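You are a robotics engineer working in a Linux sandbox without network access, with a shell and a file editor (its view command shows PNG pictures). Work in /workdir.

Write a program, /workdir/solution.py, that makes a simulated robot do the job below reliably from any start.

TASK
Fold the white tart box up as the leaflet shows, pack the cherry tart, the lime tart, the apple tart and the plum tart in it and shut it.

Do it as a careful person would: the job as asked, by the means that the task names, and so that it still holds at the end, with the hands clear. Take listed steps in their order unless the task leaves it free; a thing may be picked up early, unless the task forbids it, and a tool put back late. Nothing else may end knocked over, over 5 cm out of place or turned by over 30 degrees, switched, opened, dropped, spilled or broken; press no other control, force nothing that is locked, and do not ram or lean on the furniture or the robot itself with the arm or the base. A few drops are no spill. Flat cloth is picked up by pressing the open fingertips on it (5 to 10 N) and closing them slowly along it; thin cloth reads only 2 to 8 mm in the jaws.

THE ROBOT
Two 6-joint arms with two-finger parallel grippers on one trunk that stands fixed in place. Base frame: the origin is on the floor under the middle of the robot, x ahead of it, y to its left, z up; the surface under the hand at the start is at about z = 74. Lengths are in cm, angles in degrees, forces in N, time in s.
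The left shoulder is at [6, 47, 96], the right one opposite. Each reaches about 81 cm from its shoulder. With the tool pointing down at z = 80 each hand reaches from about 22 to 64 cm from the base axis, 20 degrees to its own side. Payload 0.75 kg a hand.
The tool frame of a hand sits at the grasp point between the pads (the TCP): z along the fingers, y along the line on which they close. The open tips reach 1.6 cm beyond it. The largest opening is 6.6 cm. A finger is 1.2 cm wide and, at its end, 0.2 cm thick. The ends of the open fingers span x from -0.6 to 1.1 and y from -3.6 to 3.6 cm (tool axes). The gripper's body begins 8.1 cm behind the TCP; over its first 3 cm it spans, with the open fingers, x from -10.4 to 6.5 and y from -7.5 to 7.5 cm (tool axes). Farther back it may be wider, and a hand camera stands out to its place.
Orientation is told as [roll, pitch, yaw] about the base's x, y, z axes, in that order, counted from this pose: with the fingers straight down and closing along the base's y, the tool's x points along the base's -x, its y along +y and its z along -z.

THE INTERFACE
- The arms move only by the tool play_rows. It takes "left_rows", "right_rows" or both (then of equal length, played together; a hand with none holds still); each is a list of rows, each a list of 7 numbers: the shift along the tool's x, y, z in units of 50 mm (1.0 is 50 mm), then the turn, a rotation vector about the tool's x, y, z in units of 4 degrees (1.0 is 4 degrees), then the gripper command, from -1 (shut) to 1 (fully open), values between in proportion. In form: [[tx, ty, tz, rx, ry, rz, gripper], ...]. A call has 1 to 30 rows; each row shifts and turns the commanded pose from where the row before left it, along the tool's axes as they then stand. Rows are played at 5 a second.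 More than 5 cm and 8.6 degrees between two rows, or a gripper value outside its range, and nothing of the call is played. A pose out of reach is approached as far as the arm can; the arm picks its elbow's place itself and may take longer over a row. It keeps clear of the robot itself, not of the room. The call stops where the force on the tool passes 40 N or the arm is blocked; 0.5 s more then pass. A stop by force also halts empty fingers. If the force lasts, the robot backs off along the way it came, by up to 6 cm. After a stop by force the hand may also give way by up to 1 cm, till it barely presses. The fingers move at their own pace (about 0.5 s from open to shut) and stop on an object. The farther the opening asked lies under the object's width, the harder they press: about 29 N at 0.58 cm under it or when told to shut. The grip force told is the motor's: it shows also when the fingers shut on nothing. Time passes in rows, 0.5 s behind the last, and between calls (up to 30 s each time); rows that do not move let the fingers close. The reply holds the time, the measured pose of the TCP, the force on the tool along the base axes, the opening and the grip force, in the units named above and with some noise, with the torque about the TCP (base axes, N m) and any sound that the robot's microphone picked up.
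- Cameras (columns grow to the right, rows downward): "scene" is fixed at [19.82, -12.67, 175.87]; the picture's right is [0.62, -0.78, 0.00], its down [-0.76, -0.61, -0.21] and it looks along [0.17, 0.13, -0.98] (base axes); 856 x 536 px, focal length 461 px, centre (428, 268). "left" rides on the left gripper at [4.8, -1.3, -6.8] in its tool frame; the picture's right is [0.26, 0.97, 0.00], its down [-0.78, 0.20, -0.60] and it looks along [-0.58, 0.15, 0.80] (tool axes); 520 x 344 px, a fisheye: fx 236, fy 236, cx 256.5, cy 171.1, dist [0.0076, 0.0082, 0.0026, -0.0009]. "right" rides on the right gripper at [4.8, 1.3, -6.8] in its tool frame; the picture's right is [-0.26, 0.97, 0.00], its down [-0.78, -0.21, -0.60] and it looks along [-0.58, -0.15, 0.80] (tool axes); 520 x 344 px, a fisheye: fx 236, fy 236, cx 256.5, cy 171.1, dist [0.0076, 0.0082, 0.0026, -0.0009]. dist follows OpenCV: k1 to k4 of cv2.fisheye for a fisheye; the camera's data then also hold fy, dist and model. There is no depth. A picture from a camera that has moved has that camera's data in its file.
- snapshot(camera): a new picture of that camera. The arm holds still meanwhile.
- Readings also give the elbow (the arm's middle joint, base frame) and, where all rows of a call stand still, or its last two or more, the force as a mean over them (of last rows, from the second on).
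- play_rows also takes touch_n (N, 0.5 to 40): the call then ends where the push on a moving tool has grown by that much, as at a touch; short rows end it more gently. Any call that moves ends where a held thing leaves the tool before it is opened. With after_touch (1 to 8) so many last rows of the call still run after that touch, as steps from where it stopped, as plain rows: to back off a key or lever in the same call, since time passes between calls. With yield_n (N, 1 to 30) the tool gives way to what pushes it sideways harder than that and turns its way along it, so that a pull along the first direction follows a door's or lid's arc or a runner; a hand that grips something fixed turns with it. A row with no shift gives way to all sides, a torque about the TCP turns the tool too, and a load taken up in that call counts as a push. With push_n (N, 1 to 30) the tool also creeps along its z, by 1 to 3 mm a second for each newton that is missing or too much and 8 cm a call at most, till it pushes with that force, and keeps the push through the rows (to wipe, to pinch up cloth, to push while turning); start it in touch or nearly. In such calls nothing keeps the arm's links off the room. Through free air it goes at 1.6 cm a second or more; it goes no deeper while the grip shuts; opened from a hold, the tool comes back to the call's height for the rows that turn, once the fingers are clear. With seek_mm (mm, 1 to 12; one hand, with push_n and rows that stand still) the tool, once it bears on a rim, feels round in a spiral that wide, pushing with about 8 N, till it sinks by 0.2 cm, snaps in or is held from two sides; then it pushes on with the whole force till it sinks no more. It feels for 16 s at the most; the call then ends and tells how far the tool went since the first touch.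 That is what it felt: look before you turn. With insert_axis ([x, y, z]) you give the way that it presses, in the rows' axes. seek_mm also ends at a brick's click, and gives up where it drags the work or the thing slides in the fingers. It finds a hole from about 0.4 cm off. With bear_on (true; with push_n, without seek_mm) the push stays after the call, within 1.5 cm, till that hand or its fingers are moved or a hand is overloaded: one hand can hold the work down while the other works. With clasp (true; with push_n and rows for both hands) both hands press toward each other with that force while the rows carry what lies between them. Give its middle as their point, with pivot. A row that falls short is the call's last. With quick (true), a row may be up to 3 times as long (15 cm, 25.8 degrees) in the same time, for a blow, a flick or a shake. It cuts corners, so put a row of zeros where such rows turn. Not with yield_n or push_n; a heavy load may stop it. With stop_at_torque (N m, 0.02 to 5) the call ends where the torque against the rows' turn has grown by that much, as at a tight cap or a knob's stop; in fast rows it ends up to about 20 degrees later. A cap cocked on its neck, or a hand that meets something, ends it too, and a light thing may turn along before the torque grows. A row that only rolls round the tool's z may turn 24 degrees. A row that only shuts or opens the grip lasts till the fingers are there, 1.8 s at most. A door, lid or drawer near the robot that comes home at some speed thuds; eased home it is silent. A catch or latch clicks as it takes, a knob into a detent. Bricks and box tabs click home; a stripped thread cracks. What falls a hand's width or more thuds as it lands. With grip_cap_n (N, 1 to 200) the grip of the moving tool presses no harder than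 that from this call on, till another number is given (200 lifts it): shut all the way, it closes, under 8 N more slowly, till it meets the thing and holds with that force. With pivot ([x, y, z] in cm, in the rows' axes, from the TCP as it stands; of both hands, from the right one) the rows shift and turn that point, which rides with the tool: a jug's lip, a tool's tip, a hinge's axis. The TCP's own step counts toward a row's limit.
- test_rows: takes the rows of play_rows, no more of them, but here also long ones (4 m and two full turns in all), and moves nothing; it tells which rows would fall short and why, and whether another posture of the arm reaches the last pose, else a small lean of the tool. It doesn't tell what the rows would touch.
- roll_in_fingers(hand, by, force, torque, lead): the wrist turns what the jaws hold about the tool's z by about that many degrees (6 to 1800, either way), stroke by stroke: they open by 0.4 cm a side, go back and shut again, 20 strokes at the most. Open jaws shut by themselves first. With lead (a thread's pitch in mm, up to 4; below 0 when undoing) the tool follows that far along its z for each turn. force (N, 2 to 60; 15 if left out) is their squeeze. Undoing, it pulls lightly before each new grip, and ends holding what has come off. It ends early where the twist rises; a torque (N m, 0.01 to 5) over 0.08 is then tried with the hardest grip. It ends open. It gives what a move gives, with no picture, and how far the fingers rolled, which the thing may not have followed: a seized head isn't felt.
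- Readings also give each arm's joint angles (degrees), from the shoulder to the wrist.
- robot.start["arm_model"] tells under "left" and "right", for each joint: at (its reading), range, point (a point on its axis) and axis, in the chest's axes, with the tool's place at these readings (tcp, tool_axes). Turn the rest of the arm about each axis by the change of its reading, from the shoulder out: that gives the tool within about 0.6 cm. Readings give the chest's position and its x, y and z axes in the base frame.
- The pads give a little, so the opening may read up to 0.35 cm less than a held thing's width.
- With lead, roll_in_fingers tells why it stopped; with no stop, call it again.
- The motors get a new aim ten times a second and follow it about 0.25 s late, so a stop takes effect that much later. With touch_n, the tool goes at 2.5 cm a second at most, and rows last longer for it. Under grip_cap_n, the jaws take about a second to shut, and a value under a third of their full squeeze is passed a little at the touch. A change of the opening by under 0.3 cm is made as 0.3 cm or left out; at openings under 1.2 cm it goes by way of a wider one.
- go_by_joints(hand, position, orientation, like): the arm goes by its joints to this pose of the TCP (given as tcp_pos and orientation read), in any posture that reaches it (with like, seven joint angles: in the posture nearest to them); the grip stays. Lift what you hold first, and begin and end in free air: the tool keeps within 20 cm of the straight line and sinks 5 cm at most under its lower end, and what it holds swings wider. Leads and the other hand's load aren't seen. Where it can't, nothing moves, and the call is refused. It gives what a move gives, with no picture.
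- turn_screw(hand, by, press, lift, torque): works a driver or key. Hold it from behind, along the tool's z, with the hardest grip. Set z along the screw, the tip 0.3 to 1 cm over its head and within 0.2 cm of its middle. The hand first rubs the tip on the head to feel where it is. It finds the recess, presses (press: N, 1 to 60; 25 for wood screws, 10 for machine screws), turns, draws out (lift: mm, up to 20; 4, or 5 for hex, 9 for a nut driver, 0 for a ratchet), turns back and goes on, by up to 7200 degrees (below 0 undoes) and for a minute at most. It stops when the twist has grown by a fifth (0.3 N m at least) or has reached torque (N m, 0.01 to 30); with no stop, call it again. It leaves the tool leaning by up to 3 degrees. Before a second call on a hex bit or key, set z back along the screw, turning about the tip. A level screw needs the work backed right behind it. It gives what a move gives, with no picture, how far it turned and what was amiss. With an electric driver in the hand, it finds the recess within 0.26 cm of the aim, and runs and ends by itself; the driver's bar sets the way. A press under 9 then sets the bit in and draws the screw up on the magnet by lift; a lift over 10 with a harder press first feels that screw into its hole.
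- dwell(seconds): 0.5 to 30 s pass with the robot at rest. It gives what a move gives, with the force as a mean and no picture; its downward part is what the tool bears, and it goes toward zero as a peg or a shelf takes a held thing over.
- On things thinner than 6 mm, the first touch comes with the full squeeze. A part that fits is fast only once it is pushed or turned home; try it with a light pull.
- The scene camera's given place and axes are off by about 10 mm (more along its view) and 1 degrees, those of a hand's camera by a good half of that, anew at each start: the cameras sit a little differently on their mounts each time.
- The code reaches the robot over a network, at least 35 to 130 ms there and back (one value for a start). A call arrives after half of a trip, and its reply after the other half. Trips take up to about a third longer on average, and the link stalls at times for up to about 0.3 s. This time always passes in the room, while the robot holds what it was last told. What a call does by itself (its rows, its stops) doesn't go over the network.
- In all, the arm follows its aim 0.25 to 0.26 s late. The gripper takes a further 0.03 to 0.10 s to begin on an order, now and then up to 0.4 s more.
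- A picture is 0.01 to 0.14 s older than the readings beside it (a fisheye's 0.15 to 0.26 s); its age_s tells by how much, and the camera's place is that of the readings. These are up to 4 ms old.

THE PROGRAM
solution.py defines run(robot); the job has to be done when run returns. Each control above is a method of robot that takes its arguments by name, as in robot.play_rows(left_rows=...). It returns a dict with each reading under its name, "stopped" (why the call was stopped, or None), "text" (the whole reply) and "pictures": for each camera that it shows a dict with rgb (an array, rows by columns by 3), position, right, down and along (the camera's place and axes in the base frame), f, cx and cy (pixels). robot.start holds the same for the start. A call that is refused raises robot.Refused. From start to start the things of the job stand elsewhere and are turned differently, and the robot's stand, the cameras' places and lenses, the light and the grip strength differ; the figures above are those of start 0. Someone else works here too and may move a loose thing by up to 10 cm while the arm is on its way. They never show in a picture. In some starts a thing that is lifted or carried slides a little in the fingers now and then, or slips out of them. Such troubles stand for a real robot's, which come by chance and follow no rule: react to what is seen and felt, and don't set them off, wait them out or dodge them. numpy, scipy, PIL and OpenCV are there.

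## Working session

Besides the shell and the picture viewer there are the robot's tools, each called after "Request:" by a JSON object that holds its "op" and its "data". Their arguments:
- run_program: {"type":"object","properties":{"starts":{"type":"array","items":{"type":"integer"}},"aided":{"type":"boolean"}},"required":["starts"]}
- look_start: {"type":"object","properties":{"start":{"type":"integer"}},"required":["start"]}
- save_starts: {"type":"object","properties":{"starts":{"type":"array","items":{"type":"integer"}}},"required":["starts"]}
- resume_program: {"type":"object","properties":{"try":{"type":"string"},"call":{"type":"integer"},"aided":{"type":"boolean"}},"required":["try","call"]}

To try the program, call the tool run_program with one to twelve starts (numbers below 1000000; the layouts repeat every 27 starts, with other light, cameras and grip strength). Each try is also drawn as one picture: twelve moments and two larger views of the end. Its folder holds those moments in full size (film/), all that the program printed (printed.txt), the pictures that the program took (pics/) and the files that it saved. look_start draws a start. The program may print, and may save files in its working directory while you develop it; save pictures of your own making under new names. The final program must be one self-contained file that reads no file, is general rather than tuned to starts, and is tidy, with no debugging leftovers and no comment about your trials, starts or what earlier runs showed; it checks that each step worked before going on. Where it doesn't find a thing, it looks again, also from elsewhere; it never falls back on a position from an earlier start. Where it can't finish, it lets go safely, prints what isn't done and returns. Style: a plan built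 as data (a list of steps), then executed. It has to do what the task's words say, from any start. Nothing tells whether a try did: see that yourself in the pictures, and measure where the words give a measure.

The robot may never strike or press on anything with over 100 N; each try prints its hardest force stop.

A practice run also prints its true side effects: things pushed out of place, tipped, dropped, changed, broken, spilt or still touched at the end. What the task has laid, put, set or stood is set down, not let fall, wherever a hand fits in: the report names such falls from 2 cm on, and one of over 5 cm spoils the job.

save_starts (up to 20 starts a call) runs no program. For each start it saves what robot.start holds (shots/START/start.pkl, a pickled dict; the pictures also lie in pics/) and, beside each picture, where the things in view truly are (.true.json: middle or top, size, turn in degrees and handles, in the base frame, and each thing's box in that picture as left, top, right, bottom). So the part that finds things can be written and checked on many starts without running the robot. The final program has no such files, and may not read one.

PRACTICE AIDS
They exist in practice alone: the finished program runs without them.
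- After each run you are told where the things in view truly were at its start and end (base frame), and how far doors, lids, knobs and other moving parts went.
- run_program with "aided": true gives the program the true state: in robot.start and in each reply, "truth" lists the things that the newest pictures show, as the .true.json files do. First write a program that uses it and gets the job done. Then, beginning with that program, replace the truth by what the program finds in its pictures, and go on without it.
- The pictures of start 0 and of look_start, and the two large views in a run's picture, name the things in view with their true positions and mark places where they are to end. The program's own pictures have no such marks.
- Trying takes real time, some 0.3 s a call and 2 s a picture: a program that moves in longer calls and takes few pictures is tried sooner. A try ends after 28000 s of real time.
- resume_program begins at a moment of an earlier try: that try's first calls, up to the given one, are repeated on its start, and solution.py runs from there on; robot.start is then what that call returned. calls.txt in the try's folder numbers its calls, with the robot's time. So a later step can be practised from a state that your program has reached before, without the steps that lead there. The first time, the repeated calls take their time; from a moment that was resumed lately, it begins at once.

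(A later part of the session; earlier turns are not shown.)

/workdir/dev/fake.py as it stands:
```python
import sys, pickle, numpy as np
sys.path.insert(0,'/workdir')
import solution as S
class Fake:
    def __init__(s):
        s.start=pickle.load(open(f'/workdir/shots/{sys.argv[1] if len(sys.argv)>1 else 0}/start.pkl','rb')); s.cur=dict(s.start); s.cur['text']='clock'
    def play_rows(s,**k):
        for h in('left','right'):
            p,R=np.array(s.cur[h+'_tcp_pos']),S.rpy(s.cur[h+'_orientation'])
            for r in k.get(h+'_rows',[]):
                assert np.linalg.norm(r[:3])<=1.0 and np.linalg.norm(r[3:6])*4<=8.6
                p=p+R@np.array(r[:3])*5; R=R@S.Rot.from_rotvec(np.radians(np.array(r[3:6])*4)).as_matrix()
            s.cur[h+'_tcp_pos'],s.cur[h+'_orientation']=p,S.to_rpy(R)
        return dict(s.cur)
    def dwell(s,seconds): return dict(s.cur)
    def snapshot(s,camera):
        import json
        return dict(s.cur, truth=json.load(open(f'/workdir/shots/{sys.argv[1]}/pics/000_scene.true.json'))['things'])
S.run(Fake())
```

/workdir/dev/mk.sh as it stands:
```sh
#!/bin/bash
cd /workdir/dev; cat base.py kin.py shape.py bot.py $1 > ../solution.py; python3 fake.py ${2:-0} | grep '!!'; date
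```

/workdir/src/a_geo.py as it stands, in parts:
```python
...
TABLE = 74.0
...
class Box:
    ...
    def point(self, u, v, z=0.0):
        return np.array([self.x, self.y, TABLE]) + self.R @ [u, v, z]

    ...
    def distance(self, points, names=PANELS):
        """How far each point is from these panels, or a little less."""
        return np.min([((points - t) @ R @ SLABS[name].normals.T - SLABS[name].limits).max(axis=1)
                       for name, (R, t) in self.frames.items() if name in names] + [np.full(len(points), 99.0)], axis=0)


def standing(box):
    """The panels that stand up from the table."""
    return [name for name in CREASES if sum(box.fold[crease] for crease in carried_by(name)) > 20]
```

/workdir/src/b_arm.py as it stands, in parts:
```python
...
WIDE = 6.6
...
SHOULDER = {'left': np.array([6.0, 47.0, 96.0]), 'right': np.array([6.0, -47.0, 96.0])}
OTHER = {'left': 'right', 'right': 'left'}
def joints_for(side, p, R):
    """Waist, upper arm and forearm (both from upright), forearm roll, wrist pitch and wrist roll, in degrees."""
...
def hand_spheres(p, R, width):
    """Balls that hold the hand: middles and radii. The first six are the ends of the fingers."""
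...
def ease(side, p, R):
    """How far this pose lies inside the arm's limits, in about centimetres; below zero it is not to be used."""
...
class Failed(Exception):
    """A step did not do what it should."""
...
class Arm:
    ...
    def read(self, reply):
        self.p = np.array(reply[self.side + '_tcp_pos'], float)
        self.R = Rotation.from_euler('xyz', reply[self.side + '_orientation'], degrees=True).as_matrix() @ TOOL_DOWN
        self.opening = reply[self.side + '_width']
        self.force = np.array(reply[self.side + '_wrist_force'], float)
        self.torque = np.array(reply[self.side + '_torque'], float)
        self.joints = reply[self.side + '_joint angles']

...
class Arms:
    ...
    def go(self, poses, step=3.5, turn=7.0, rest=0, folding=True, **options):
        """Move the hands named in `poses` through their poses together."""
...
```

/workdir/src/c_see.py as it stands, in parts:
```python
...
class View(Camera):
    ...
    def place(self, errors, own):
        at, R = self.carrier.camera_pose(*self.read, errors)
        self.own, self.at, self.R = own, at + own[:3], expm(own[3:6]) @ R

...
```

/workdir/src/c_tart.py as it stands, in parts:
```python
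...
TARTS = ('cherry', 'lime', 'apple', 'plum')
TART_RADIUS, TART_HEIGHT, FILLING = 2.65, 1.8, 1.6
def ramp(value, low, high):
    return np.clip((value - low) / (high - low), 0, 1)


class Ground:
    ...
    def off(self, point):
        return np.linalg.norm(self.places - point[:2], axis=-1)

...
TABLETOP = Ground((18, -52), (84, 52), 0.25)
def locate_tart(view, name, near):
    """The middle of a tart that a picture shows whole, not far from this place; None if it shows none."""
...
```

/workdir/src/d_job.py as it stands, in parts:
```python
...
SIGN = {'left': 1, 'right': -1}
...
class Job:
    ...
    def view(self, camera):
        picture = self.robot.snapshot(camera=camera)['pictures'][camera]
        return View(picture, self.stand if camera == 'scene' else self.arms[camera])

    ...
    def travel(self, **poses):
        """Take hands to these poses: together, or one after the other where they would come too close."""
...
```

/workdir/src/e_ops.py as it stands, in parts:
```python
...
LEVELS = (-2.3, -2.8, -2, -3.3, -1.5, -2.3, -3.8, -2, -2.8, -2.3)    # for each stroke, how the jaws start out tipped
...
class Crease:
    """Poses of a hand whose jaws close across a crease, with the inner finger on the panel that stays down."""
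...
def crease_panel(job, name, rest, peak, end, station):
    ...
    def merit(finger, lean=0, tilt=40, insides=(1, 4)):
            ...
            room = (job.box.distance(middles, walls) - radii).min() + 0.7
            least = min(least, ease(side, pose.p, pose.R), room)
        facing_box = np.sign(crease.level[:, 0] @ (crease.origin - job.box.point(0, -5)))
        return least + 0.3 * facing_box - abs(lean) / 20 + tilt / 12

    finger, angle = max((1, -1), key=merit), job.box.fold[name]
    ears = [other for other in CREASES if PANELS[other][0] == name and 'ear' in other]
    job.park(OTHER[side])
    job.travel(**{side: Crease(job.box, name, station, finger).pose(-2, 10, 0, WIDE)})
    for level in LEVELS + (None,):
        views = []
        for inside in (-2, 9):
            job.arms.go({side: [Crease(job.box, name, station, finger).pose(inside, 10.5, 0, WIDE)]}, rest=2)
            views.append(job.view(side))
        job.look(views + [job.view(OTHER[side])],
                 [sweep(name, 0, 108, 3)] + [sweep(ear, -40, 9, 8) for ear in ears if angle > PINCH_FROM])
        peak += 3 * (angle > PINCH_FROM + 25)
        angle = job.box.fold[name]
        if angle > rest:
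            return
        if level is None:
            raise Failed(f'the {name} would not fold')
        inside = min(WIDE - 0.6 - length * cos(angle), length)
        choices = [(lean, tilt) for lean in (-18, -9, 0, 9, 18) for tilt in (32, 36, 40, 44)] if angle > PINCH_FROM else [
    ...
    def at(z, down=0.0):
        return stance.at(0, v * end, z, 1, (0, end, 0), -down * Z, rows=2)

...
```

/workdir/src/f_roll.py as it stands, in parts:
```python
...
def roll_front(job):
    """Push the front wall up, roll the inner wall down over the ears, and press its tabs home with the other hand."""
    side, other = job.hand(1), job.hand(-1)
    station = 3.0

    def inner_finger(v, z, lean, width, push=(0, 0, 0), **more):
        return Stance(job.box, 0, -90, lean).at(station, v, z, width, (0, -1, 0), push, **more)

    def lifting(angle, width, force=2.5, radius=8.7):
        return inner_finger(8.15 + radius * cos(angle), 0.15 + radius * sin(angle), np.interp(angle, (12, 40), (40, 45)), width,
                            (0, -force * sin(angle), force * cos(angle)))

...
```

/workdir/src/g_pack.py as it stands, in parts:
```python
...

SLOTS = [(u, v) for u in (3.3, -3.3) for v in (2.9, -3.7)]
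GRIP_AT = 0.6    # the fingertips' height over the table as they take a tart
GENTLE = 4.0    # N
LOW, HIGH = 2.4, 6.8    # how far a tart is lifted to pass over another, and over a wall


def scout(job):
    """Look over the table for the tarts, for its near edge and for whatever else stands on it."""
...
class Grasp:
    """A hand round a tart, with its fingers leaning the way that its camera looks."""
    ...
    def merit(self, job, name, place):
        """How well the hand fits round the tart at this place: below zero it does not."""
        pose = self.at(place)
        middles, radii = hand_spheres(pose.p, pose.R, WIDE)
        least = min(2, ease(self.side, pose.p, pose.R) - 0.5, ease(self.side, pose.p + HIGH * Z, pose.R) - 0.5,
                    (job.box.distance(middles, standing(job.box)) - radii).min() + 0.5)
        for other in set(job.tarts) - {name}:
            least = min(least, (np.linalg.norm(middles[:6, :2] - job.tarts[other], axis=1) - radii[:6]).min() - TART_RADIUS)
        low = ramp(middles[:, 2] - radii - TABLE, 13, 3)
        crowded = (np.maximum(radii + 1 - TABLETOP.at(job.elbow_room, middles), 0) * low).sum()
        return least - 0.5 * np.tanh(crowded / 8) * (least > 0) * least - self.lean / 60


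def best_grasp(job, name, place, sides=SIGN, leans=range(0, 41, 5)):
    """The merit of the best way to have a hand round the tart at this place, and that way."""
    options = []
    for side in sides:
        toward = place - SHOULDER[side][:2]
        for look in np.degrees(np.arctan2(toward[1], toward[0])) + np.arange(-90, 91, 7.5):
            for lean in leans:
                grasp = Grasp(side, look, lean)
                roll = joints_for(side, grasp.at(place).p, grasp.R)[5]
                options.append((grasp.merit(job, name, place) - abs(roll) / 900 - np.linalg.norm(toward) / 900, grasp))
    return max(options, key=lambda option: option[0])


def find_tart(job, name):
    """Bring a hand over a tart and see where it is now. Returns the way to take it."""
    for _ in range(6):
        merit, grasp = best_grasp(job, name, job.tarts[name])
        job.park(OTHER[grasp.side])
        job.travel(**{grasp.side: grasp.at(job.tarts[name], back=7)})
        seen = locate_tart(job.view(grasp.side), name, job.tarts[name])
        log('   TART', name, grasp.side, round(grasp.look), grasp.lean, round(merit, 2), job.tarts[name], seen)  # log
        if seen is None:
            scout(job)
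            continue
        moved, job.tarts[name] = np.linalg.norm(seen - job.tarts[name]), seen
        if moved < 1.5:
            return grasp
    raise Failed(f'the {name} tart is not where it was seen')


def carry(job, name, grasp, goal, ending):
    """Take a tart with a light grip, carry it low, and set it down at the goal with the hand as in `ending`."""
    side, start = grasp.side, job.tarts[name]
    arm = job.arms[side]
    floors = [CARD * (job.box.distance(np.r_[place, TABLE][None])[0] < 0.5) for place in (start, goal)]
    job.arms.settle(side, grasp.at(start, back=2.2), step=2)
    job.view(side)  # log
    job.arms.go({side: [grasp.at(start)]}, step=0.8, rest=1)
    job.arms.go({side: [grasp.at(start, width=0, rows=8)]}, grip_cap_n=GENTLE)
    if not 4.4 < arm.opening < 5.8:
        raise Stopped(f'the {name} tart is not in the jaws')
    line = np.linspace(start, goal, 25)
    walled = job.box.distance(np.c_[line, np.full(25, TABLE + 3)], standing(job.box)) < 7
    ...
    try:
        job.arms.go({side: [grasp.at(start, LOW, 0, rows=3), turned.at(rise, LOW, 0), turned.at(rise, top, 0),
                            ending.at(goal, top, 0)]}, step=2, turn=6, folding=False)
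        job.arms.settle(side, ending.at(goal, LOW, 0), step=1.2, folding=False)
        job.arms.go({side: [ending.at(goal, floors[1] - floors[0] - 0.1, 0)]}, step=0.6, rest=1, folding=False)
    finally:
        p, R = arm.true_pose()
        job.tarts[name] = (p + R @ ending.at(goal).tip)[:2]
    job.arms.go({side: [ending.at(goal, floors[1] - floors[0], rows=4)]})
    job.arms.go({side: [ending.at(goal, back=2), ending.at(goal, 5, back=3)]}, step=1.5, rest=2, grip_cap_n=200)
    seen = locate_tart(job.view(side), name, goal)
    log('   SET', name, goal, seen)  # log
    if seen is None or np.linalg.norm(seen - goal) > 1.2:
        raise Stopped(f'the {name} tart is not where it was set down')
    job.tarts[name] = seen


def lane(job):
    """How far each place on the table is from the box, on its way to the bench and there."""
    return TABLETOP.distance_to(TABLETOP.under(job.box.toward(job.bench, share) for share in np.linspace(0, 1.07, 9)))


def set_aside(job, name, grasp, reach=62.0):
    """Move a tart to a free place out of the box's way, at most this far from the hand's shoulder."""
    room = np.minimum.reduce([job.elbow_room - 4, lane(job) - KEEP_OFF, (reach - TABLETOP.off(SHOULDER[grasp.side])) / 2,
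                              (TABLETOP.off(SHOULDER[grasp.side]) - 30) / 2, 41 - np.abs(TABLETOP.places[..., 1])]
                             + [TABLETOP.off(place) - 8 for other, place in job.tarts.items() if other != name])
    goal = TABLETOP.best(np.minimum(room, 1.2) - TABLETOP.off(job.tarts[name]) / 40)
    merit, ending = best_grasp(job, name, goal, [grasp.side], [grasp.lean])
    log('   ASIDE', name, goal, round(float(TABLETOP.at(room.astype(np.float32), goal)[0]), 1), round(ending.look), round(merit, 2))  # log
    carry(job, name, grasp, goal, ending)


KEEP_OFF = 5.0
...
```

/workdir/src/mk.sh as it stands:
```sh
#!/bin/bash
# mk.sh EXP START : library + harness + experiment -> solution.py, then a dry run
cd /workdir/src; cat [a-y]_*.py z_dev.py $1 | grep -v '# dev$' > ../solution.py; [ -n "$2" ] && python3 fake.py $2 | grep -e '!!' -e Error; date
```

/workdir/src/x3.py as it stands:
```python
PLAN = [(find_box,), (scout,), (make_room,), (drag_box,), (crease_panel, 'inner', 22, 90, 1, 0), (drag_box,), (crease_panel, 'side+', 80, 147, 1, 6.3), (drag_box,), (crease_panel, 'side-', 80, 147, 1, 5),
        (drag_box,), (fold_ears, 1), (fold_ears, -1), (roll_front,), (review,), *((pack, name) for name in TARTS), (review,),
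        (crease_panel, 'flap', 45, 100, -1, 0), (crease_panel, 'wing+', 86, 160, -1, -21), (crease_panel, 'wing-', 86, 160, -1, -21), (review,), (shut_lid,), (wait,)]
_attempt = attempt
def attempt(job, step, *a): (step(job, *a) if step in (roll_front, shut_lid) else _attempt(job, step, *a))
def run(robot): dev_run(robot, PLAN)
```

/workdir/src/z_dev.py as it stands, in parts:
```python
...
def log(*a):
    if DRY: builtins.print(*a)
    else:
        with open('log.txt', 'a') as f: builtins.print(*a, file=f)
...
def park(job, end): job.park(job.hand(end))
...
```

```bash
cd /workdir/src; python3 - <<'E'
s=open('g_pack.py').read()
a=s.index("        pose = self.at(place)\n"); b=s.index("def carry(job")
s=s[:a]+'''        pose = self.at(place)
        least = min(1.5, *(ease(self.side, pose.p + lift * Z, pose.R) - 0.5 for lift in (0, HIGH)))
        if least < -1:
            return least
        middles, radii = hand_spheres(pose.p, pose.R, WIDE)
        least = min(least, (job.box.distance(middles, standing(job.box)) - radii).min() + 0.5,
                    *((np.linalg.norm(middles[:6, :2] - job.tarts[other], axis=1) - radii[:6]).min() - TART_RADIUS
                      for other in job.tarts if other != name))
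        low = ramp(middles[:, 2] - radii - TABLE, 13, 3)
        crowded = (np.maximum(radii + 1 - TABLETOP.at(job.elbow_room, middles), 0) * low).sum()
        twist = abs(joints_for(self.side, pose.p, pose.R)[5])
        return least - max(least, 0) * (0.5 * np.tanh(crowded / 8) + twist / 600)


class Move:
    """The best way for one hand to take a tart and to set it down at one of some goals."""

    def __init__(self, job, name, goals):
        def best(side, lean, place):
            toward = place - SHOULDER[side][:2]
            ahead = job.box.yaw + 15 * round((np.degrees(np.arctan2(toward[1], toward[0])) - job.box.yaw) / 15)
            grasps = [Grasp(side, ahead + turn, lean) for turn in range(-90, 91, 15)]
            return max(((grasp.merit(job, name, place), grasp) for grasp in grasps), key=lambda option: option[0])

        self.name, self.start, highest = name, job.tarts[name], -np.inf
        for side in SIGN:
            for lean in range(0, 41, 5):
                taking, grasp = best(side, lean, self.start)
                for goal in goals if taking > highest else ():
                    setting, ending = best(side, lean, goal)
                    rank = (min(taking, setting) + (taking + setting) / 4 - lean / 80
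                            - np.linalg.norm(goal - SHOULDER[side][:2]) / 25 + 2)
                    if rank > highest:
                        highest, self.merit = rank, min(taking, setting)
                        self.grasp, self.ending, self.goal = grasp, ending, goal


def approach(job, name, choose):
    """Bring a hand over a tart, and see that it is still there. choose: gives the move from what is known."""
    for _ in range(6):
        move = choose(job, name)
        side = move.grasp.side
        job.park(OTHER[side])
        job.travel(**{side: move.grasp.at(move.start, back=7)})
        seen = locate_tart(job.view(side), name, move.start)
        log('   TART', name, side, 'lean', move.grasp.lean, 'looks', round(move.grasp.look), round(move.ending.look), 'merit', round(move.merit, 2), move.start, seen, '->', move.goal)  # log
        if seen is None:
            scout(job)
            continue
        job.tarts[name] = seen
        if np.linalg.norm(seen - move.start) < 1.2:
            move.start = seen
            return move
    raise Failed(f'the {name} tart is not where it was seen')


'''+s[b:]
s=s.replace('''def carry(job, name, grasp, goal, ending):
    """Take a tart with a light grip, carry it low, and set it down at the goal with the hand as in `ending`."""
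    side, start = grasp.side, job.tarts[name]
    arm = job.arms[side]
''','''def carry(job, move):
    """Take a tart with a light grip, carry it low, set it down, and see that it is there."""
    name, grasp, start, ending, goal = move.name, move.grasp, move.start, move.ending, move.goal
    side, arm = grasp.side, job.arms[grasp.side]
''')
a=s.index("def set_aside(")
s=s[:a]+'''def aside(job, name):
    """The move of a tart to a free place out of the box's way and in easy reach."""
    reach = np.min([TABLETOP.off(shoulder) for shoulder in SHOULDER.values()], axis=0)
    room = np.min([job.elbow_room - 4, lane(job) - KEEP_OFF, (61 - reach) / 2, (reach - 30) / 2,
                   41 - np.abs(TABLETOP.places[..., 1])]
                  + [TABLETOP.off(place) - 8 for other, place in job.tarts.items() if other != name], axis=0)
    goal = TABLETOP.best(np.minimum(room, 1.2) - TABLETOP.off(job.tarts[name]) / 40)
    log('   ASIDE', name, goal, round(float(TABLETOP.at(room.astype(np.float32), goal)[0]), 1))  # log
    return Move(job, name, [goal])


def into_box(job, name):
    """The move of a tart to a free corner of the box; for one that is too far off for that, to a nearer place."""
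    goals = [job.box.point(*slot)[:2] for slot in SLOTS]
    move = Move(job, name, [goal for goal in goals if all(np.linalg.norm(goal - job.tarts[other]) > 3 for other in job.packed)])
    return move if move.merit > 0.1 else aside(job, name)


def make_room(job):
    """Set aside the tarts that the blank or the fingers round it would meet."""
    for name in TARTS:
        if TABLETOP.at(lane(job), job.tarts[name])[0] < KEEP_OFF - 0.3:
            carry(job, approach(job, name, aside))


def pack(job, name):
    """Put a tart in the box."""
    for _ in range(3):
        carry(job, approach(job, name, into_box))
        if np.linalg.norm(job.tarts[name] - job.box.point(0, 0)[:2]) < 7:
            job.packed.append(name)
            return
    raise Failed(f'no way was found to set the {name} tart in the box')
'''
s=s.replace("GENTLE = 4.0    # N\n","GENTLE = 4.0    # N\nKEEP_OFF = 5.0    # from a tart's middle to the blank\n")
open('g_pack.py','w').write(s)
s=open('e_ops.py').read()
s=s.replace('''    job.travel(**{side: Crease(job.box, name, station, finger).pose(-2, 10, 0, WIDE)})
    for level in LEVELS + (None,):
        views = []
        for inside in (-2, 9):
            job.arms.go({side: [Crease(job.box, name, station, finger).pose(inside, 10.5, 0, WIDE)]}, rest=2)
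            views.append(job.view(side))
''','''    for level in LEVELS + (None,):
        outside, far_inside, over = (Crease(job.box, name, station, finger).pose(inside, 10.5, 0, WIDE) for inside in (-2, 15, 9))
        views = []
        for pose in (outside if ease(side, outside.p, outside.R) > 0.3 else far_inside, over):
            job.travel(**{side: pose})
            views.append(job.view(side))
''')
open('e_ops.py','w').write(s)
s=open('f_roll.py').read()
s=s.replace("station = 3.0","station = 3.4")
open('f_roll.py','w').write(s)
E
./mk.sh x3.py; for i in 0 3 15 12 21 11; do echo; ( time python3 fake.py $i ) 2>&1 | grep -e '!!' -e Error -e File -e 'TART ' -e ASIDE -e PACK -e EDGE -e FAIL -e RETRY -e real| sed 's/  */ /g' | cut -c1-140; done
```

```text
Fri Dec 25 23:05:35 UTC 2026

 EDGE 25.349999999999998
 ASIDE lime [ 61. -22.25] 0.3
 TART lime right lean 10 looks 94 19 merit 0.79 [ 33.5 -30.5] [ 33.5 -30.5] -> [ 61. -22.25]
 TART cherry left lean 20 looks 75 45 merit 1.15 [44. 38.] [44. 38.] -> [42.8 5.4]
 TART lime right lean 10 looks 30 120 merit 0.41 [ 61. -22.25] [ 61. -22.25] -> [36.2 -1.2]
 TART apple left lean 0 looks 15 -45 merit 0.33 [30.5 34.5] [30.5 34.5] -> [36.2 5.4]
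 TART plum right lean 10 looks 15 135 merit 0.19 [ 58.75 -30.25] [ 58.75 -30.25] -> [42.8 -1.2]
!! sim time 559.4
real	0m6.693s

 EDGE 25.0
 ASIDE lime [ 43. -36.5] 1.2
 TART lime right lean 0 looks -29 46 merit 1.12 [ 47.25 -30. ] [ 47.25 -30. ] -> [ 43. -36.5]
 TART cherry left lean 25 looks 75 45 merit 1.09 [39. 33.5] [39. 33.5] -> [42.8 5.4]
 TART lime right lean 0 looks 45 45 merit 0.78 [ 43. -36.5] [ 43. -36.5] -> [36.2 -1.2]
 TART apple left lean 20 looks -30 -45 merit 0.31 [65. 19.5] [65. 19.5] -> [42.8 -1.2]
 TART plum right lean 10 looks 15 45 merit 0.46 [ 56.5 -31.25] [ 56.5 -31.25] -> [36.2 5.4]
!! sim time 558.6
real	0m6.437s

 EDGE 28.75
 ASIDE cherry [57.5 32.5] 0.5
 TART cherry left lean 0 looks -24 -54 merit 0.75 [39. 33.5] [39. 33.5] -> [57.5 32.5]
 TART cherry left lean 0 looks -45 -45 merit 0.78 [57.5 32.5] [57.5 32.5] -> [36.2 1.2]
 TART lime right lean 20 looks -75 -45 merit 1.13 [ 40.75 -38.25] [ 40.75 -38.25] -> [42.8 -5.4]
 ASIDE apple [60. 24.25] 1.2
 TART apple left lean 20 looks -15 -15 merit 1.04 [67.75 30.25] [67.75 30.25] -> [60. 24.25]
 TART apple left lean 10 looks 0 -45 merit 0.44 [60. 24.25] [60. 24.25] -> [36.2 -5.4]
 TART plum right lean 10 looks -75 45 merit 0.73 [ 53.5 -34.5] [ 53.5 -34.5] -> [42.8 1.2]
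!! sim time 582.2
real	0m6.764s

 EDGE 25.5
 ASIDE lime [ 38.75 -37. ] 1.3
 TART lime right lean 0 looks 46 16 merit 1.21 [ 45.25 -34.25] [ 45.25 -34.25] -> [ 38.75 -37. ]
 TART cherry left lean 0 looks -30 -45 merit 0.64 [31.25 29.25] [31.25 29.25] -> [36.2 5.4]
 TART lime right lean 0 looks 15 45 merit 0.78 [ 38.75 -37. ] [ 38.75 -37. ] -> [36.2 -1.2]
 TART apple left lean 30 looks -30 30 merit 0.69 [68. 19.] [68. 19.] -> [42.8 5.4]
 TART plum right lean 10 looks 45 135 merit 0.19 [ 54.5 -35.25] [ 54.5 -35.25] -> [42.8 -1.2]
!! sim time 552.9999999999999
real	0m6.686s

 EDGE 30.5
 ASIDE lime [ 43. -36.5] 1.2
 TART lime right lean 0 looks 31 61 merit 1.31 [ 44.75 -29.5 ] [ 44.75 -29.5 ] -> [ 43. -36.5]
 TART cherry left lean 20 looks 45 45 merit 1.14 [38.5 31.75] [38.5 31.75] -> [42.8 5.4]
 TART lime right lean 0 looks 60 45 merit 0.71 [ 43. -36.5] [ 43. -36.5] -> [36.2 -1.2]
 TART apple left lean 0 looks -15 -45 merit 0.61 [54.5 30.5] [54.5 30.5] -> [36.2 5.4]
 ASIDE plum [ 62.5 -31.5] 1.2
 TART plum right lean 35 looks 15 -15 merit 1.31 [ 72. -29.25] [ 72. -29.25] -> [ 62.5 -31.5]
 TART plum right lean 10 looks 15 135 merit 0.19 [ 62.5 -31.5] [ 62.5 -31.5] -> [42.8 -1.2]
!! sim time 577.9999999999998
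real	0m7.214s

 EDGE 30.75
 ASIDE lime [ 37. -37.5] 1.2
 TART lime right lean 0 looks 29 44 merit 1.4 [ 37.25 -30. ] [ 37.25 -30. ] -> [ 37. -37.5]
 TART cherry left lean 10 looks 60 -45 merit 1.0 [39.5 27.25] [39.5 27.25] -> [43.05 -1.2 ]
 TART lime right lean 0 looks 45 45 merit 0.71 [ 37. -37.5] [ 37. -37.5] -> [36.45 -1.2 ]
 ASIDE apple [59. 22.5] 1.3
 TART apple left lean 30 looks -30 -90 merit 1.04 [65.75 15. ] [65.75 15. ] -> [59. 22.5]
 TART apple left lean 10 looks -60 45 merit 0.62 [59. 22.5] [59. 22.5] -> [43.05 5.4 ]
 TART plum right lean 10 looks 15 45 merit 0.32 [ 58.5 -39.25] [ 58.5 -39.25] -> [36.45 5.4 ]
!! sim time 583.2
real	0m6.982s
```

```bash
cd /workdir/src; python3 - <<'E'
s=open('g_pack.py').read()
s=s.replace("for v in (2.9, -3.7)]","for v in (3.0, -3.4)]")
s=s.replace("        least = min(1.5, *(ease","        least = min(0.9, *(ease")
s=s.replace("middles, radii = hand_spheres(pose.p, pose.R, WIDE)\n        least = min(least, (job.box.distance(middles, standing(job.box)) - radii).min() + 0.5,","middles, radii = hand_spheres(pose.p, pose.R, LOOSE)\n        least = min(least, (job.box.distance(middles, standing(job.box)) - radii).min() + 0.8,")
s=s.replace('''        twist = abs(joints_for(self.side, pose.p, pose.R)[5])
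        return least - max(least, 0) * (0.5 * np.tanh(crowded / 8) + twist / 600)''','''        twist = np.abs(joints_for(self.side, pose.p, pose.R)) @ [0, 0, 0, 2, 0, 1]
        return least - max(least, 0) * np.tanh(crowded / 14 + twist / 400)''')
s=s.replace("GENTLE = 4.0    # N\n","GENTLE = 4.0    # N\nLOOSE = 6.2    # the opening that lets a tart go\n")
s=s.replace("floors[1] - floors[0], rows=4)]})","floors[1] - floors[0], LOOSE, rows=4)]})").replace("[ending.at(goal, back=2), ending.at(goal, 5, back=3)]","[ending.at(goal, 0, LOOSE, 2.2), ending.at(goal, 3, LOOSE, 4), ending.at(goal, 3, WIDE, 6)]")
open('g_pack.py','w').write(s)
E
./mk.sh x3.py; for i in 0 3 21; do echo; ( time python3 fake.py $i ) 2>&1 | grep -e '!!' -e Error -e File -e 'TART ' -e ASIDE -e PACK -e EDGE -e FAIL -e RETRY| sed 's/  */ /g' | cut -c1-140; done
```

```text
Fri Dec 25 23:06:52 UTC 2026

 EDGE 25.349999999999998
 ASIDE lime [ 61. -22.25] 0.3
 TART lime right lean 10 looks 94 19 merit 0.33 [ 33.5 -30.5] [ 33.5 -30.5] -> [ 61. -22.25]
 TART cherry left lean 0 looks -60 -45 merit 0.64 [44. 38.] [44. 38.] -> [42.8 5.5]
 TART lime right lean 10 looks 15 60 merit 0.85 [ 61. -22.25] [ 61. -22.25] -> [42.8 -0.9]
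 TART apple left lean 0 looks 15 -45 merit 0.62 [30.5 34.5] [30.5 34.5] -> [36.2 -0.9]
 ASIDE plum [ 59.5 -28.75] 1.2
 TART plum right lean 0 looks 60 60 merit 0.33 [ 58.75 -30.25] [ 58.75 -30.25] -> [ 59.5 -28.75]
 ASIDE plum [ 59.5 -28.75] 1.2
 TART plum right lean 0 looks 60 60 merit 0.71 [ 59.5 -28.75] [ 59.5 -28.75] -> [ 59.5 -28.75]
 ASIDE plum [ 59.5 -28.75] 1.2
 TART plum right lean 0 looks 60 60 merit 0.71 [ 59.5 -28.75] [ 59.5 -28.75] -> [ 59.5 -28.75]
 RETRY no way was found to set the plum tart in the box
FAILED no way was found to set the plum tart in the box
FAILED no way was found to set the plum tart in the box
!! sim time 428.99999999999994

 EDGE 25.0
 ASIDE lime [ 43. -36.5] 1.2
 TART lime right lean 0 looks -29 46 merit 0.62 [ 47.25 -30. ] [ 47.25 -30. ] -> [ 43. -36.5]
 TART cherry left lean 0 looks -75 -45 merit 0.66 [39. 33.5] [39. 33.5] -> [36.2 5.5]
 TART lime right lean 0 looks 45 45 merit 0.78 [ 43. -36.5] [ 43. -36.5] -> [36.2 -0.9]
 TART apple left lean 25 looks -15 30 merit 0.44 [65. 19.5] [65. 19.5] -> [42.8 5.5]
 TART plum right lean 5 looks -30 45 merit 0.2 [ 56.5 -31.25] [ 56.5 -31.25] -> [42.8 -0.9]
!! sim time 558.6000000000003

 EDGE 30.5
 ASIDE lime [ 43. -36.5] 1.2
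 TART lime right lean 0 looks 31 61 merit 0.75 [ 44.75 -29.5 ] [ 44.75 -29.5 ] -> [ 43. -36.5]
 TART cherry left lean 0 looks -75 -45 merit 0.67 [38.5 31.75] [38.5 31.75] -> [36.2 5.5]
 TART lime right lean 0 looks 60 45 merit 0.75 [ 43. -36.5] [ 43. -36.5] -> [36.2 -0.9]
 TART apple left lean 0 looks -15 -45 merit 0.89 [54.5 30.5] [54.5 30.5] -> [42.8 5.5]
 ASIDE plum [ 62.5 -31.5] 1.2
 TART plum right lean 30 looks 15 15 merit 0.74 [ 72. -29.25] [ 72. -29.25] -> [ 62.5 -31.5]
 TART plum right lean 5 looks 15 45 merit 0.69 [ 62.5 -31.5] [ 62.5 -31.5] -> [42.8 -0.9]
!! sim time 574.0000000000001
```

Request:
{"op": "run_program", "data": {"starts": [16,0,21,15], "aided": true}}

```text
start 16: the program ran to its end; ended at 373 s after 230 calls; force stops 0; side effects: none; picture: runs/057_start16/film.png
truly, at the start (base frame, cm): white tart box middle [48.7, 0.1, 74.1], turned -170.0 degrees; cherry tart middle [42.4, 27.7, 74.9], turned 16.0 degrees; white tart box inside top [48.7, -0.1, 74.3], turned -170.0 degrees; lime tart middle [43.8, -39.7, 74.9], turned 109.0 degrees; apple tart middle [60.5, 24.3, 74.9], turned 118.0 degrees; plum tart middle [54.1, -40.0, 74.9], turned -162.0 degrees; white tart box right front ear middle [36.3, 8.8, 74.1], turned to -0.0 degrees (shut 90.0, open 0.0); white tart box inner wall middle [45.8, 16.3, 74.1], turned to -0.0 degrees (shut 90.0, open 0.0); white tart box wall top middle [46.3, 13.5, 74.1], turned to -0.0 degrees (shut 90.0, open 0.0); white tart box front wall middle [46.8, 10.7, 74.1], turned to -0.0 degrees (shut 90.0, open 0.0); white tart box right side middle [38.1, -1.7, 74.1], turned to -0.0 degrees (shut 90.0, open 0.0); white tart box right back ear middle [39.9, -12.3, 74.1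], turned to 0.0 degrees (shut 90.0, open 0.0); white tart box right lid wing middle [42.8, -22.5, 74.1], turned to 0.0 degrees (shut 90.0, open 0.0); white tart box back wall middle [50.5, -10.5, 74.1], turned to -0.0 degrees (shut 90.0, open 0.0); white tart box left front ear middle [57.4, 12.5, 74.1], turned to -0.0 degrees (shut 90.0, open 0.0); white tart box lid middle [52.2, -20.5, 74.1], turned to 0.0 degrees (shut 90.0, open 0.0)
truly, at the end (base frame, cm): white tart box middle [39.9, -0.6, 74.1], turned -179.0 degrees; cherry tart middle [42.4, 27.7, 74.9], turned 16.0 degrees; white tart box inside top [39.9, -0.7, 74.3], turned -179.0 degrees; lime tart middle [43.8, -39.7, 74.9], turned 109.0 degrees; apple tart middle [60.5, 24.3, 74.9], turned 118.0 degrees; plum tart middle [54.1, -40.0, 74.9], turned -162.0 degrees; white tart box front wall middle [39.8, 10.2, 74.2], turned to 0.4 degrees (shut 90.0, open 0.0); white tart box left side middle [48.4, -0.4, 76.7], turned to 81.9 degrees (shut 90.0, open 0.0); white tart box wall top middle [39.7, 13.1, 74.2], turned to 1.1 degrees (shut 90.0, open 0.0); white tart box right side middle [29.2, -0.7, 74.2], turned to 0.4 degrees (shut 90.0, open 0.0); white tart box inner wall middle [39.7, 15.5, 75.6], turned to 31.9 degrees (shut 90.0, open 0.0); white tart box left front ear middle [48.6, 10.3, 76.6], turned to -6.5 degrees (shut 90.0, open 0.0); white tart box right front ear middle [29.1, 10.0, 74.2], turned to 0.9 degrees (shut 90.0, open 0.0); white tart box back wall middle [40.1, -11.3, 74.2], turned to 0.0 degrees (shut 90.0, open 0.0); white tart box left back ear middle [48.9, -11.1, 76.6], turned to -6.5 degrees (shut 90.0, open 0.0); white tart box right back ear middle [29.4, -11.4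, 74.2], turned to 0.6 degrees (shut 90.0, open 0.0)
truly, parts that move: white tart box right front ear turns from 90 (shut) to 0 (open) degrees: -0 at the start, -0 to 1.3 on the way, 0.9 at the end; white tart box inner wall turns from 90 (shut) to 0 (open) degrees: -0 at the start, -0 to 70.1 on the way, 31.9 at the end; white tart box wall top turns from 90 (shut) to 0 (open) degrees: -0 at the start, -0 to 10.5 on the way, 1.1 at the end; white tart box front wall turns from 90 (shut) to 0 (open) degrees: -0 at the start, -0.2 to 1.4 on the way, 0.4 at the end; white tart box right side turns from 90 (shut) to 0 (open) degrees: -0 at the start, -1.3 to 0.4 on the way, 0.4 at the end; white tart box right back ear turns from 90 (shut) to 0 (open) degrees: 0 at the start, 0 to 0.9 on the way, 0.6 at the end; white tart box right lid wing turns from 90 (shut) to 0 (open) degrees: 0 at the start, 0 to 0.4 on the way, 0.3 at the end; white tart box back wall turns from 90 (shut) to 0 (open) degrees: -0 at the start, -2.1 to 1.4 on the way, 0 at the end
FAILED the side- would not fold

start 0: the program ran to its end; ended at 314 s after 219 calls; force stops 0; side effects: none; picture: runs/057_start0/film.png
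truly, at the start (base frame, cm): white tart box middle [47.6, 12.5, 74.1], turned -176.0 degrees; cherry tart middle [43.9, 37.9, 74.9], turned -152.0 degrees; white tart box inside top [47.6, 12.4, 74.3], turned -176.0 degrees; lime tart middle [33.6, -30.4, 74.9], turned -63.0 degrees; apple tart middle [30.5, 34.5, 74.9], turned -79.0 degrees; plum tart middle [58.9, -30.3, 74.9], turned -46.0 degrees; white tart box right lid wing middle [39.5, -9.4, 74.1], turned to 0.0 degrees (shut 90.0, open 0.0); white tart box right front ear middle [36.1, 22.5, 74.1], turned to -0.0 degrees (shut 90.0, open 0.0); white tart box front wall middle [46.8, 23.2, 74.1], turned to -0.0 degrees (shut 90.0, open 0.0); white tart box wall top middle [46.6, 26.1, 74.1], turned to -0.0 degrees (shut 90.0, open 0.0); white tart box right back ear middle [37.7, 1.1, 74.1], turned to 0.0 degrees (shut 90.0, open 0.0); white tart box inner wall middle [46.4, 29.0, 74.1], turned to -0.0 degrees (shut 90.0, open 0.0); white tart box right side middle [36.9, 11.7, 74.1], turned to -0.0 degrees (shut 90.0, open 0.0); white tart box lid middle [49.1, -8.3, 74.1], turned to 0.0 degrees (shut 90.0, open 0.0); white tart box back wall middle [48.4, 1.8, 74.1], turned to -0.0 degrees (shut 90.0, open 0.0); white tart box lid flap middle [49.9, -18.0, 74.1], turned to 0.0 degrees (shut 90.0, open 0.0)
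truly, at the end (base frame, cm): white tart box middle [35.4, 2.8, 74.2], turned -170.0 degrees; cherry tart middle [43.9, 37.9, 74.9], turned -152.0 degrees; white tart box inside top [35.4, 2.6, 74.3], turned -170.0 degrees; lime tart middle [50.7, -33.0, 74.9], turned -18.0 degrees; apple tart middle [30.5, 34.5, 74.9], turned -79.0 degrees; plum tart middle [58.9, -30.3, 74.9], turned -46.0 degrees; white tart box right side middle [24.8, 1.0, 74.2], turned to 0.2 degrees (shut 90.0, open 0.0); white tart box right front ear middle [23.0, 11.6, 74.2], turned to 0.2 degrees (shut 90.0, open 0.0); white tart box front wall middle [33.6, 13.4, 74.2], turned to -0.0 degrees (shut 90.0, open 0.0); white tart box wall top middle [33.1, 16.2, 74.2], turned to 0.7 degrees (shut 90.0, open 0.0); white tart box right back ear middle [26.6, -9.5, 74.2], turned to 0.1 degrees (shut 90.0, open 0.0); white tart box inner wall middle [32.6, 18.7, 75.3], turned to 27.4 degrees (shut 90.0, open 0.0); white tart box left side middle [43.7, 4.2, 76.7], turned to 83.9 degrees (shut 90.0, open 0.0); white tart box back wall middle [37.1, -7.8, 74.1], turned to 0.0 degrees (shut 90.0, open 0.0); white tart box left front ear middle [42.3, 14.8, 76.6], turned to -8.4 degrees (shut 90.0, open 0.0); white tart box left back ear middle [45.8, -6.2, 76.6], turned to -8.3 degrees (shut 90.0, open 0.0)
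truly, parts that move: white tart box right lid wing turns from 90 (shut) to 0 (open) degrees: 0 at the start, 0 to 0.3 on the way, 0.3 at the end; white tart box right front ear turns from 90 (shut) to 0 (open) degrees: -0 at the start, -0 to 0.3 on the way, 0.2 at the end; white tart box front wall turns from 90 (shut) to 0 (open) degrees: -0 at the start, -0.2 to 0.4 on the way, -0 at the end; white tart box wall top turns from 90 (shut) to 0 (open) degrees: -0 at the start, -0 to 9.1 on the way, 0.7 at the end; white tart box right back ear turns from 90 (shut) to 0 (open) degrees: 0 at the start, 0 to 0.1 on the way, 0.1 at the end; white tart box inner wall turns from 90 (shut) to 0 (open) degrees: -0 at the start, -0 to 63.5 on the way, 27.4 at the end; white tart box right side turns from 90 (shut) to 0 (open) degrees: -0 at the start, -0 to 0.2 on the way, 0.2 at the end; white tart box lid turns from 90 (shut) to 0 (open) degrees: 0 at the start, 0 to 0 on the way, -0 at the end
FAILED a pose is out of reach

start 21: the program ran to its end; ended at 154 s after 115 calls; force stops 0; side effects: none; picture: runs/057_start21/film.png
truly, at the start (base frame, cm): white tart box middle [46.6, 4.0, 74.1], turned 151.0 degrees; cherry tart middle [38.6, 31.7, 74.9], turned 84.0 degrees; white tart box inside top [46.5, 3.9, 74.3], turned 151.0 degrees; lime tart middle [44.7, -29.5, 74.9], turned 171.0 degrees; apple tart middle [54.4, 30.4, 74.9], turned 172.0 degrees; plum tart middle [71.9, -29.2, 74.9], turned 160.0 degrees; white tart box right lid wing middle [27.8, -9.8, 74.1], turned to 0.0 degrees (shut 90.0, open 0.0); white tart box right side middle [37.3, 9.2, 74.1], turned to -0.0 degrees (shut 90.0, open 0.0); white tart box lid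 middle [36.4, -14.3, 74.1], turned to -0.0 degrees (shut 90.0, open 0.0); white tart box right front ear middle [42.5, 18.6, 74.1], turned to -0.0 degrees (shut 90.0, open 0.0); white tart box right back ear middle [32.1, -0.1, 74.1], turned to 0.0 degrees (shut 90.0, open 0.0); white tart box lid flap middle [31.6, -22.7, 74.1], turned to 0.0 degrees (shut 90.0, open 0.0); white tart box back wall middle [41.4, -5.3, 74.1], turned to -0.0 degrees (shut 90.0, open 0.0); white tart box left lid wing middle [44.7, -19.3, 74.1], turned to 0.0 degrees (shut 90.0, open 0.0); white tart box front wall middle [51.8, 13.4, 74.1], turned to -0.0 degrees (shut 90.0, open 0.0); white tart box wall top middle [53.3, 15.9, 74.1], turned to -0.0 degrees (shut 90.0, open 0.0)
truly, at the end (base frame, cm): white tart box middle [40.5, 1.7, 74.2], turned 179.0 degrees; cherry tart middle [38.6, 31.7, 74.9], turned 84.0 degrees; white tart box inside top [40.4, 1.5, 74.3], turned 179.0 degrees; lime tart middle [44.5, -36.6, 74.9], turned -173.0 degrees; apple tart middle [54.4, 30.4, 74.9], turned 172.0 degrees; plum tart middle [71.9, -29.2, 74.9], turned 160.0 degrees; white tart box left front ear middle [51.3, 12.3, 74.2], turned to 0.2 degrees (shut 90.0, open 0.0); white tart box left side middle [51.2, 1.5, 74.2], turned to 0.2 degrees (shut 90.0, open 0.0); white tart box front wall middle [40.6, 12.4, 74.2], turned to -0.1 degrees (shut 90.0, open 0.0); white tart box wall top middle [40.6, 15.3, 74.2], turned to 1.9 degrees (shut 90.0, open 0.0); white tart box inner wall middle [40.7, 17.7, 75.6], turned to 31.5 degrees (shut 90.0, open 0.0); white tart box left back ear middle [51.0, -9.2, 74.2], turned to 0.1 degrees (shut 90.0, open 0.0); white tart box back wall middle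 [40.3, -9.1, 74.2], turned to 0.0 degrees (shut 90.0, open 0.0); white tart box right front ear middle [29.9, 12.5, 74.2], turned to 0.1 degrees (shut 90.0, open 0.0); white tart box right side middle [29.7, 1.8, 74.2], turned to 0.1 degrees (shut 90.0, open 0.0); tart box leaflet middle [79.4, 8.7, 87.3], turned -87.0 degrees
truly, parts that move: white tart box right lid wing turns from 90 (shut) to 0 (open) degrees: 0 at the start, 0 to 0.3 on the way, 0.3 at the end; white tart box right side turns from 90 (shut) to 0 (open) degrees: -0 at the start, -0 to 0.1 on the way, 0.1 at the end; white tart box lid turns from 90 (shut) to 0 (open) degrees: -0 at the start, -0 to -0 on the way, 0 at the end; white tart box right front ear turns from 90 (shut) to 0 (open) degrees: -0 at the start, -0 to 0.1 on the way, 0.1 at the end; white tart box right back ear turns from 90 (shut) to 0 (open) degrees: 0 at the start, 0 to 0.1 on the way, 0.1 at the end; white tart box lid flap turns from 90 (shut) to 0 (open) degrees: 0 at the start, 0 to 0.2 on the way, 0.2 at the end; white tart box back wall turns from 90 (shut) to 0 (open) degrees: -0 at the start, -0 to 0.1 on the way, 0 at the end; white tart box left lid wing turns from 90 (shut) to 0 (open) degrees: 0 at the start, 0 to 0.3 on the way, 0.3 at the end
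FAILED a pose is out of reach

start 15: the program ran to its end; ended at 40 s after 38 calls; force stops 0; side effects: none; picture: runs/057_start15/film.png
truly, at the start (base frame, cm): white tart box middle [49.7, -3.7, 74.1], turned 6.0 degrees; cherry tart middle [39.1, 33.6, 74.9], turned 30.0 degrees; white tart box inside top [49.7, -3.5, 74.3], turned 6.0 degrees; lime tart middle [40.8, -38.2, 74.9], turned 103.0 degrees; apple tart middle [67.8, 30.1, 74.9], turned 135.0 degrees; plum tart middle [53.4, -34.6, 74.9], turned 103.0 degrees; white tart box left back ear middle [38.0, 5.9, 74.1], turned to 0.0 degrees (shut 90.0, open 0.0); white tart box left lid wing middle [38.0, 16.5, 74.1], turned to 0.0 degrees (shut 90.0, open 0.0); white tart box left front ear middle [40.1, -15.4, 74.1], turned to -0.0 degrees (shut 90.0, open 0.0); white tart box left side middle [39.0, -4.7, 74.1], turned to -0.0 degrees (shut 90.0, open 0.0); white tart box back wall middle [48.6, 7.0, 74.1], turned to -0.0 degrees (shut 90.0, open 0.0); white tart box lid middle [47.6, 17.1, 74.1], turned to 0.0 degrees (shut 90.0, open 0.0); white tart box inner wall middle [51.3, -20.1, 74.1], turned to 0.0 degrees (shut 90.0, open 0.0); white tart box wall top middle [51.0, -17.2, 74.1], turned to -0.0 degrees (shut 90.0, open 0.0); white tart box front wall middle [50.7, -14.4, 74.1], turned to -0.0 degrees (shut 90.0, open 0.0); white tart box lid flap middle [46.7, 26.8, 74.1], turned to 0.0 degrees (shut 90.0, open 0.0)
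truly, at the end (base frame, cm): white tart box middle [49.7, -3.7, 74.1], turned 6.0 degrees; cherry tart middle [39.1, 33.6, 74.9], turned 30.0 degrees; white tart box inside top [49.7, -3.5, 74.3], turned 6.0 degrees; lime tart middle [40.8, -38.2, 74.9], turned 103.0 degrees; apple tart middle [67.8, 30.1, 74.9], turned 135.0 degrees; plum tart middle [53.4, -34.6, 74.9], turned 103.0 degrees; white tart box left lid wing middle [38.0, 16.5, 74.1], turned to 0.0 degrees (shut 90.0, open 0.0); white tart box left front ear middle [40.1, -15.4, 74.1], turned to -0.0 degrees (shut 90.0, open 0.0); white tart box lid flap middle [46.7, 26.8, 74.1], turned to 0.0 degrees (shut 90.0, open 0.0); white tart box left back ear middle [38.0, 5.9, 74.1], turned to 0.0 degrees (shut 90.0, open 0.0); white tart box lid middle [47.6, 17.1, 74.1], turned to 0.0 degrees (shut 90.0, open 0.0); white tart box left side middle [39.0, -4.7, 74.1], turned to -0.0 degrees (shut 90.0, open 0.0); white tart box inner wall middle [51.3, -20.1, 74.1], turned to 0.0 degrees (shut 90.0, open 0.0); white tart box wall top middle [51.0, -17.2, 74.1], turned to -0.0 degrees (shut 90.0, open 0.0); white tart box front wall middle [50.7, -14.4, 74.1], turned to -0.0 degrees (shut 90.0, open 0.0); hand wheel middle [40.3, 44.8, 75.7], turned -90.0 degrees
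truly, parts that move: white tart box left back ear turns from 90 (shut) to 0 (open) degrees: 0 at the start, 0 to 0 on the way, 0 at the end; white tart box left lid wing turns from 90 (shut) to 0 (open) degrees: 0 at the start, 0 to 0 on the way, 0 at the end; white tart box left front ear turns from 90 (shut) to 0 (open) degrees: -0 at the start, -0 to -0 on the way, -0 at the end; white tart box left side turns from 90 (shut) to 0 (open) degrees: -0 at the start, -0 to -0 on the way, -0 at the end; white tart box back wall turns from 90 (shut) to 0 (open) degrees: -0 at the start, -0 to -0 on the way, -0 at the end; white tart box lid turns from 90 (shut) to 0 (open) degrees: 0 at the start, 0 to 0 on the way, 0 at the end; white tart box inner wall turns from 90 (shut) to 0 (open) degrees: 0 at the start, 0 to 0 on the way, 0 at the end; white tart box wall top turns from 90 (shut) to 0 (open) degrees: -0 at the start, -0 to -0 on the way, -0 at the end
FAILED the cherry tart is not to be seen
```

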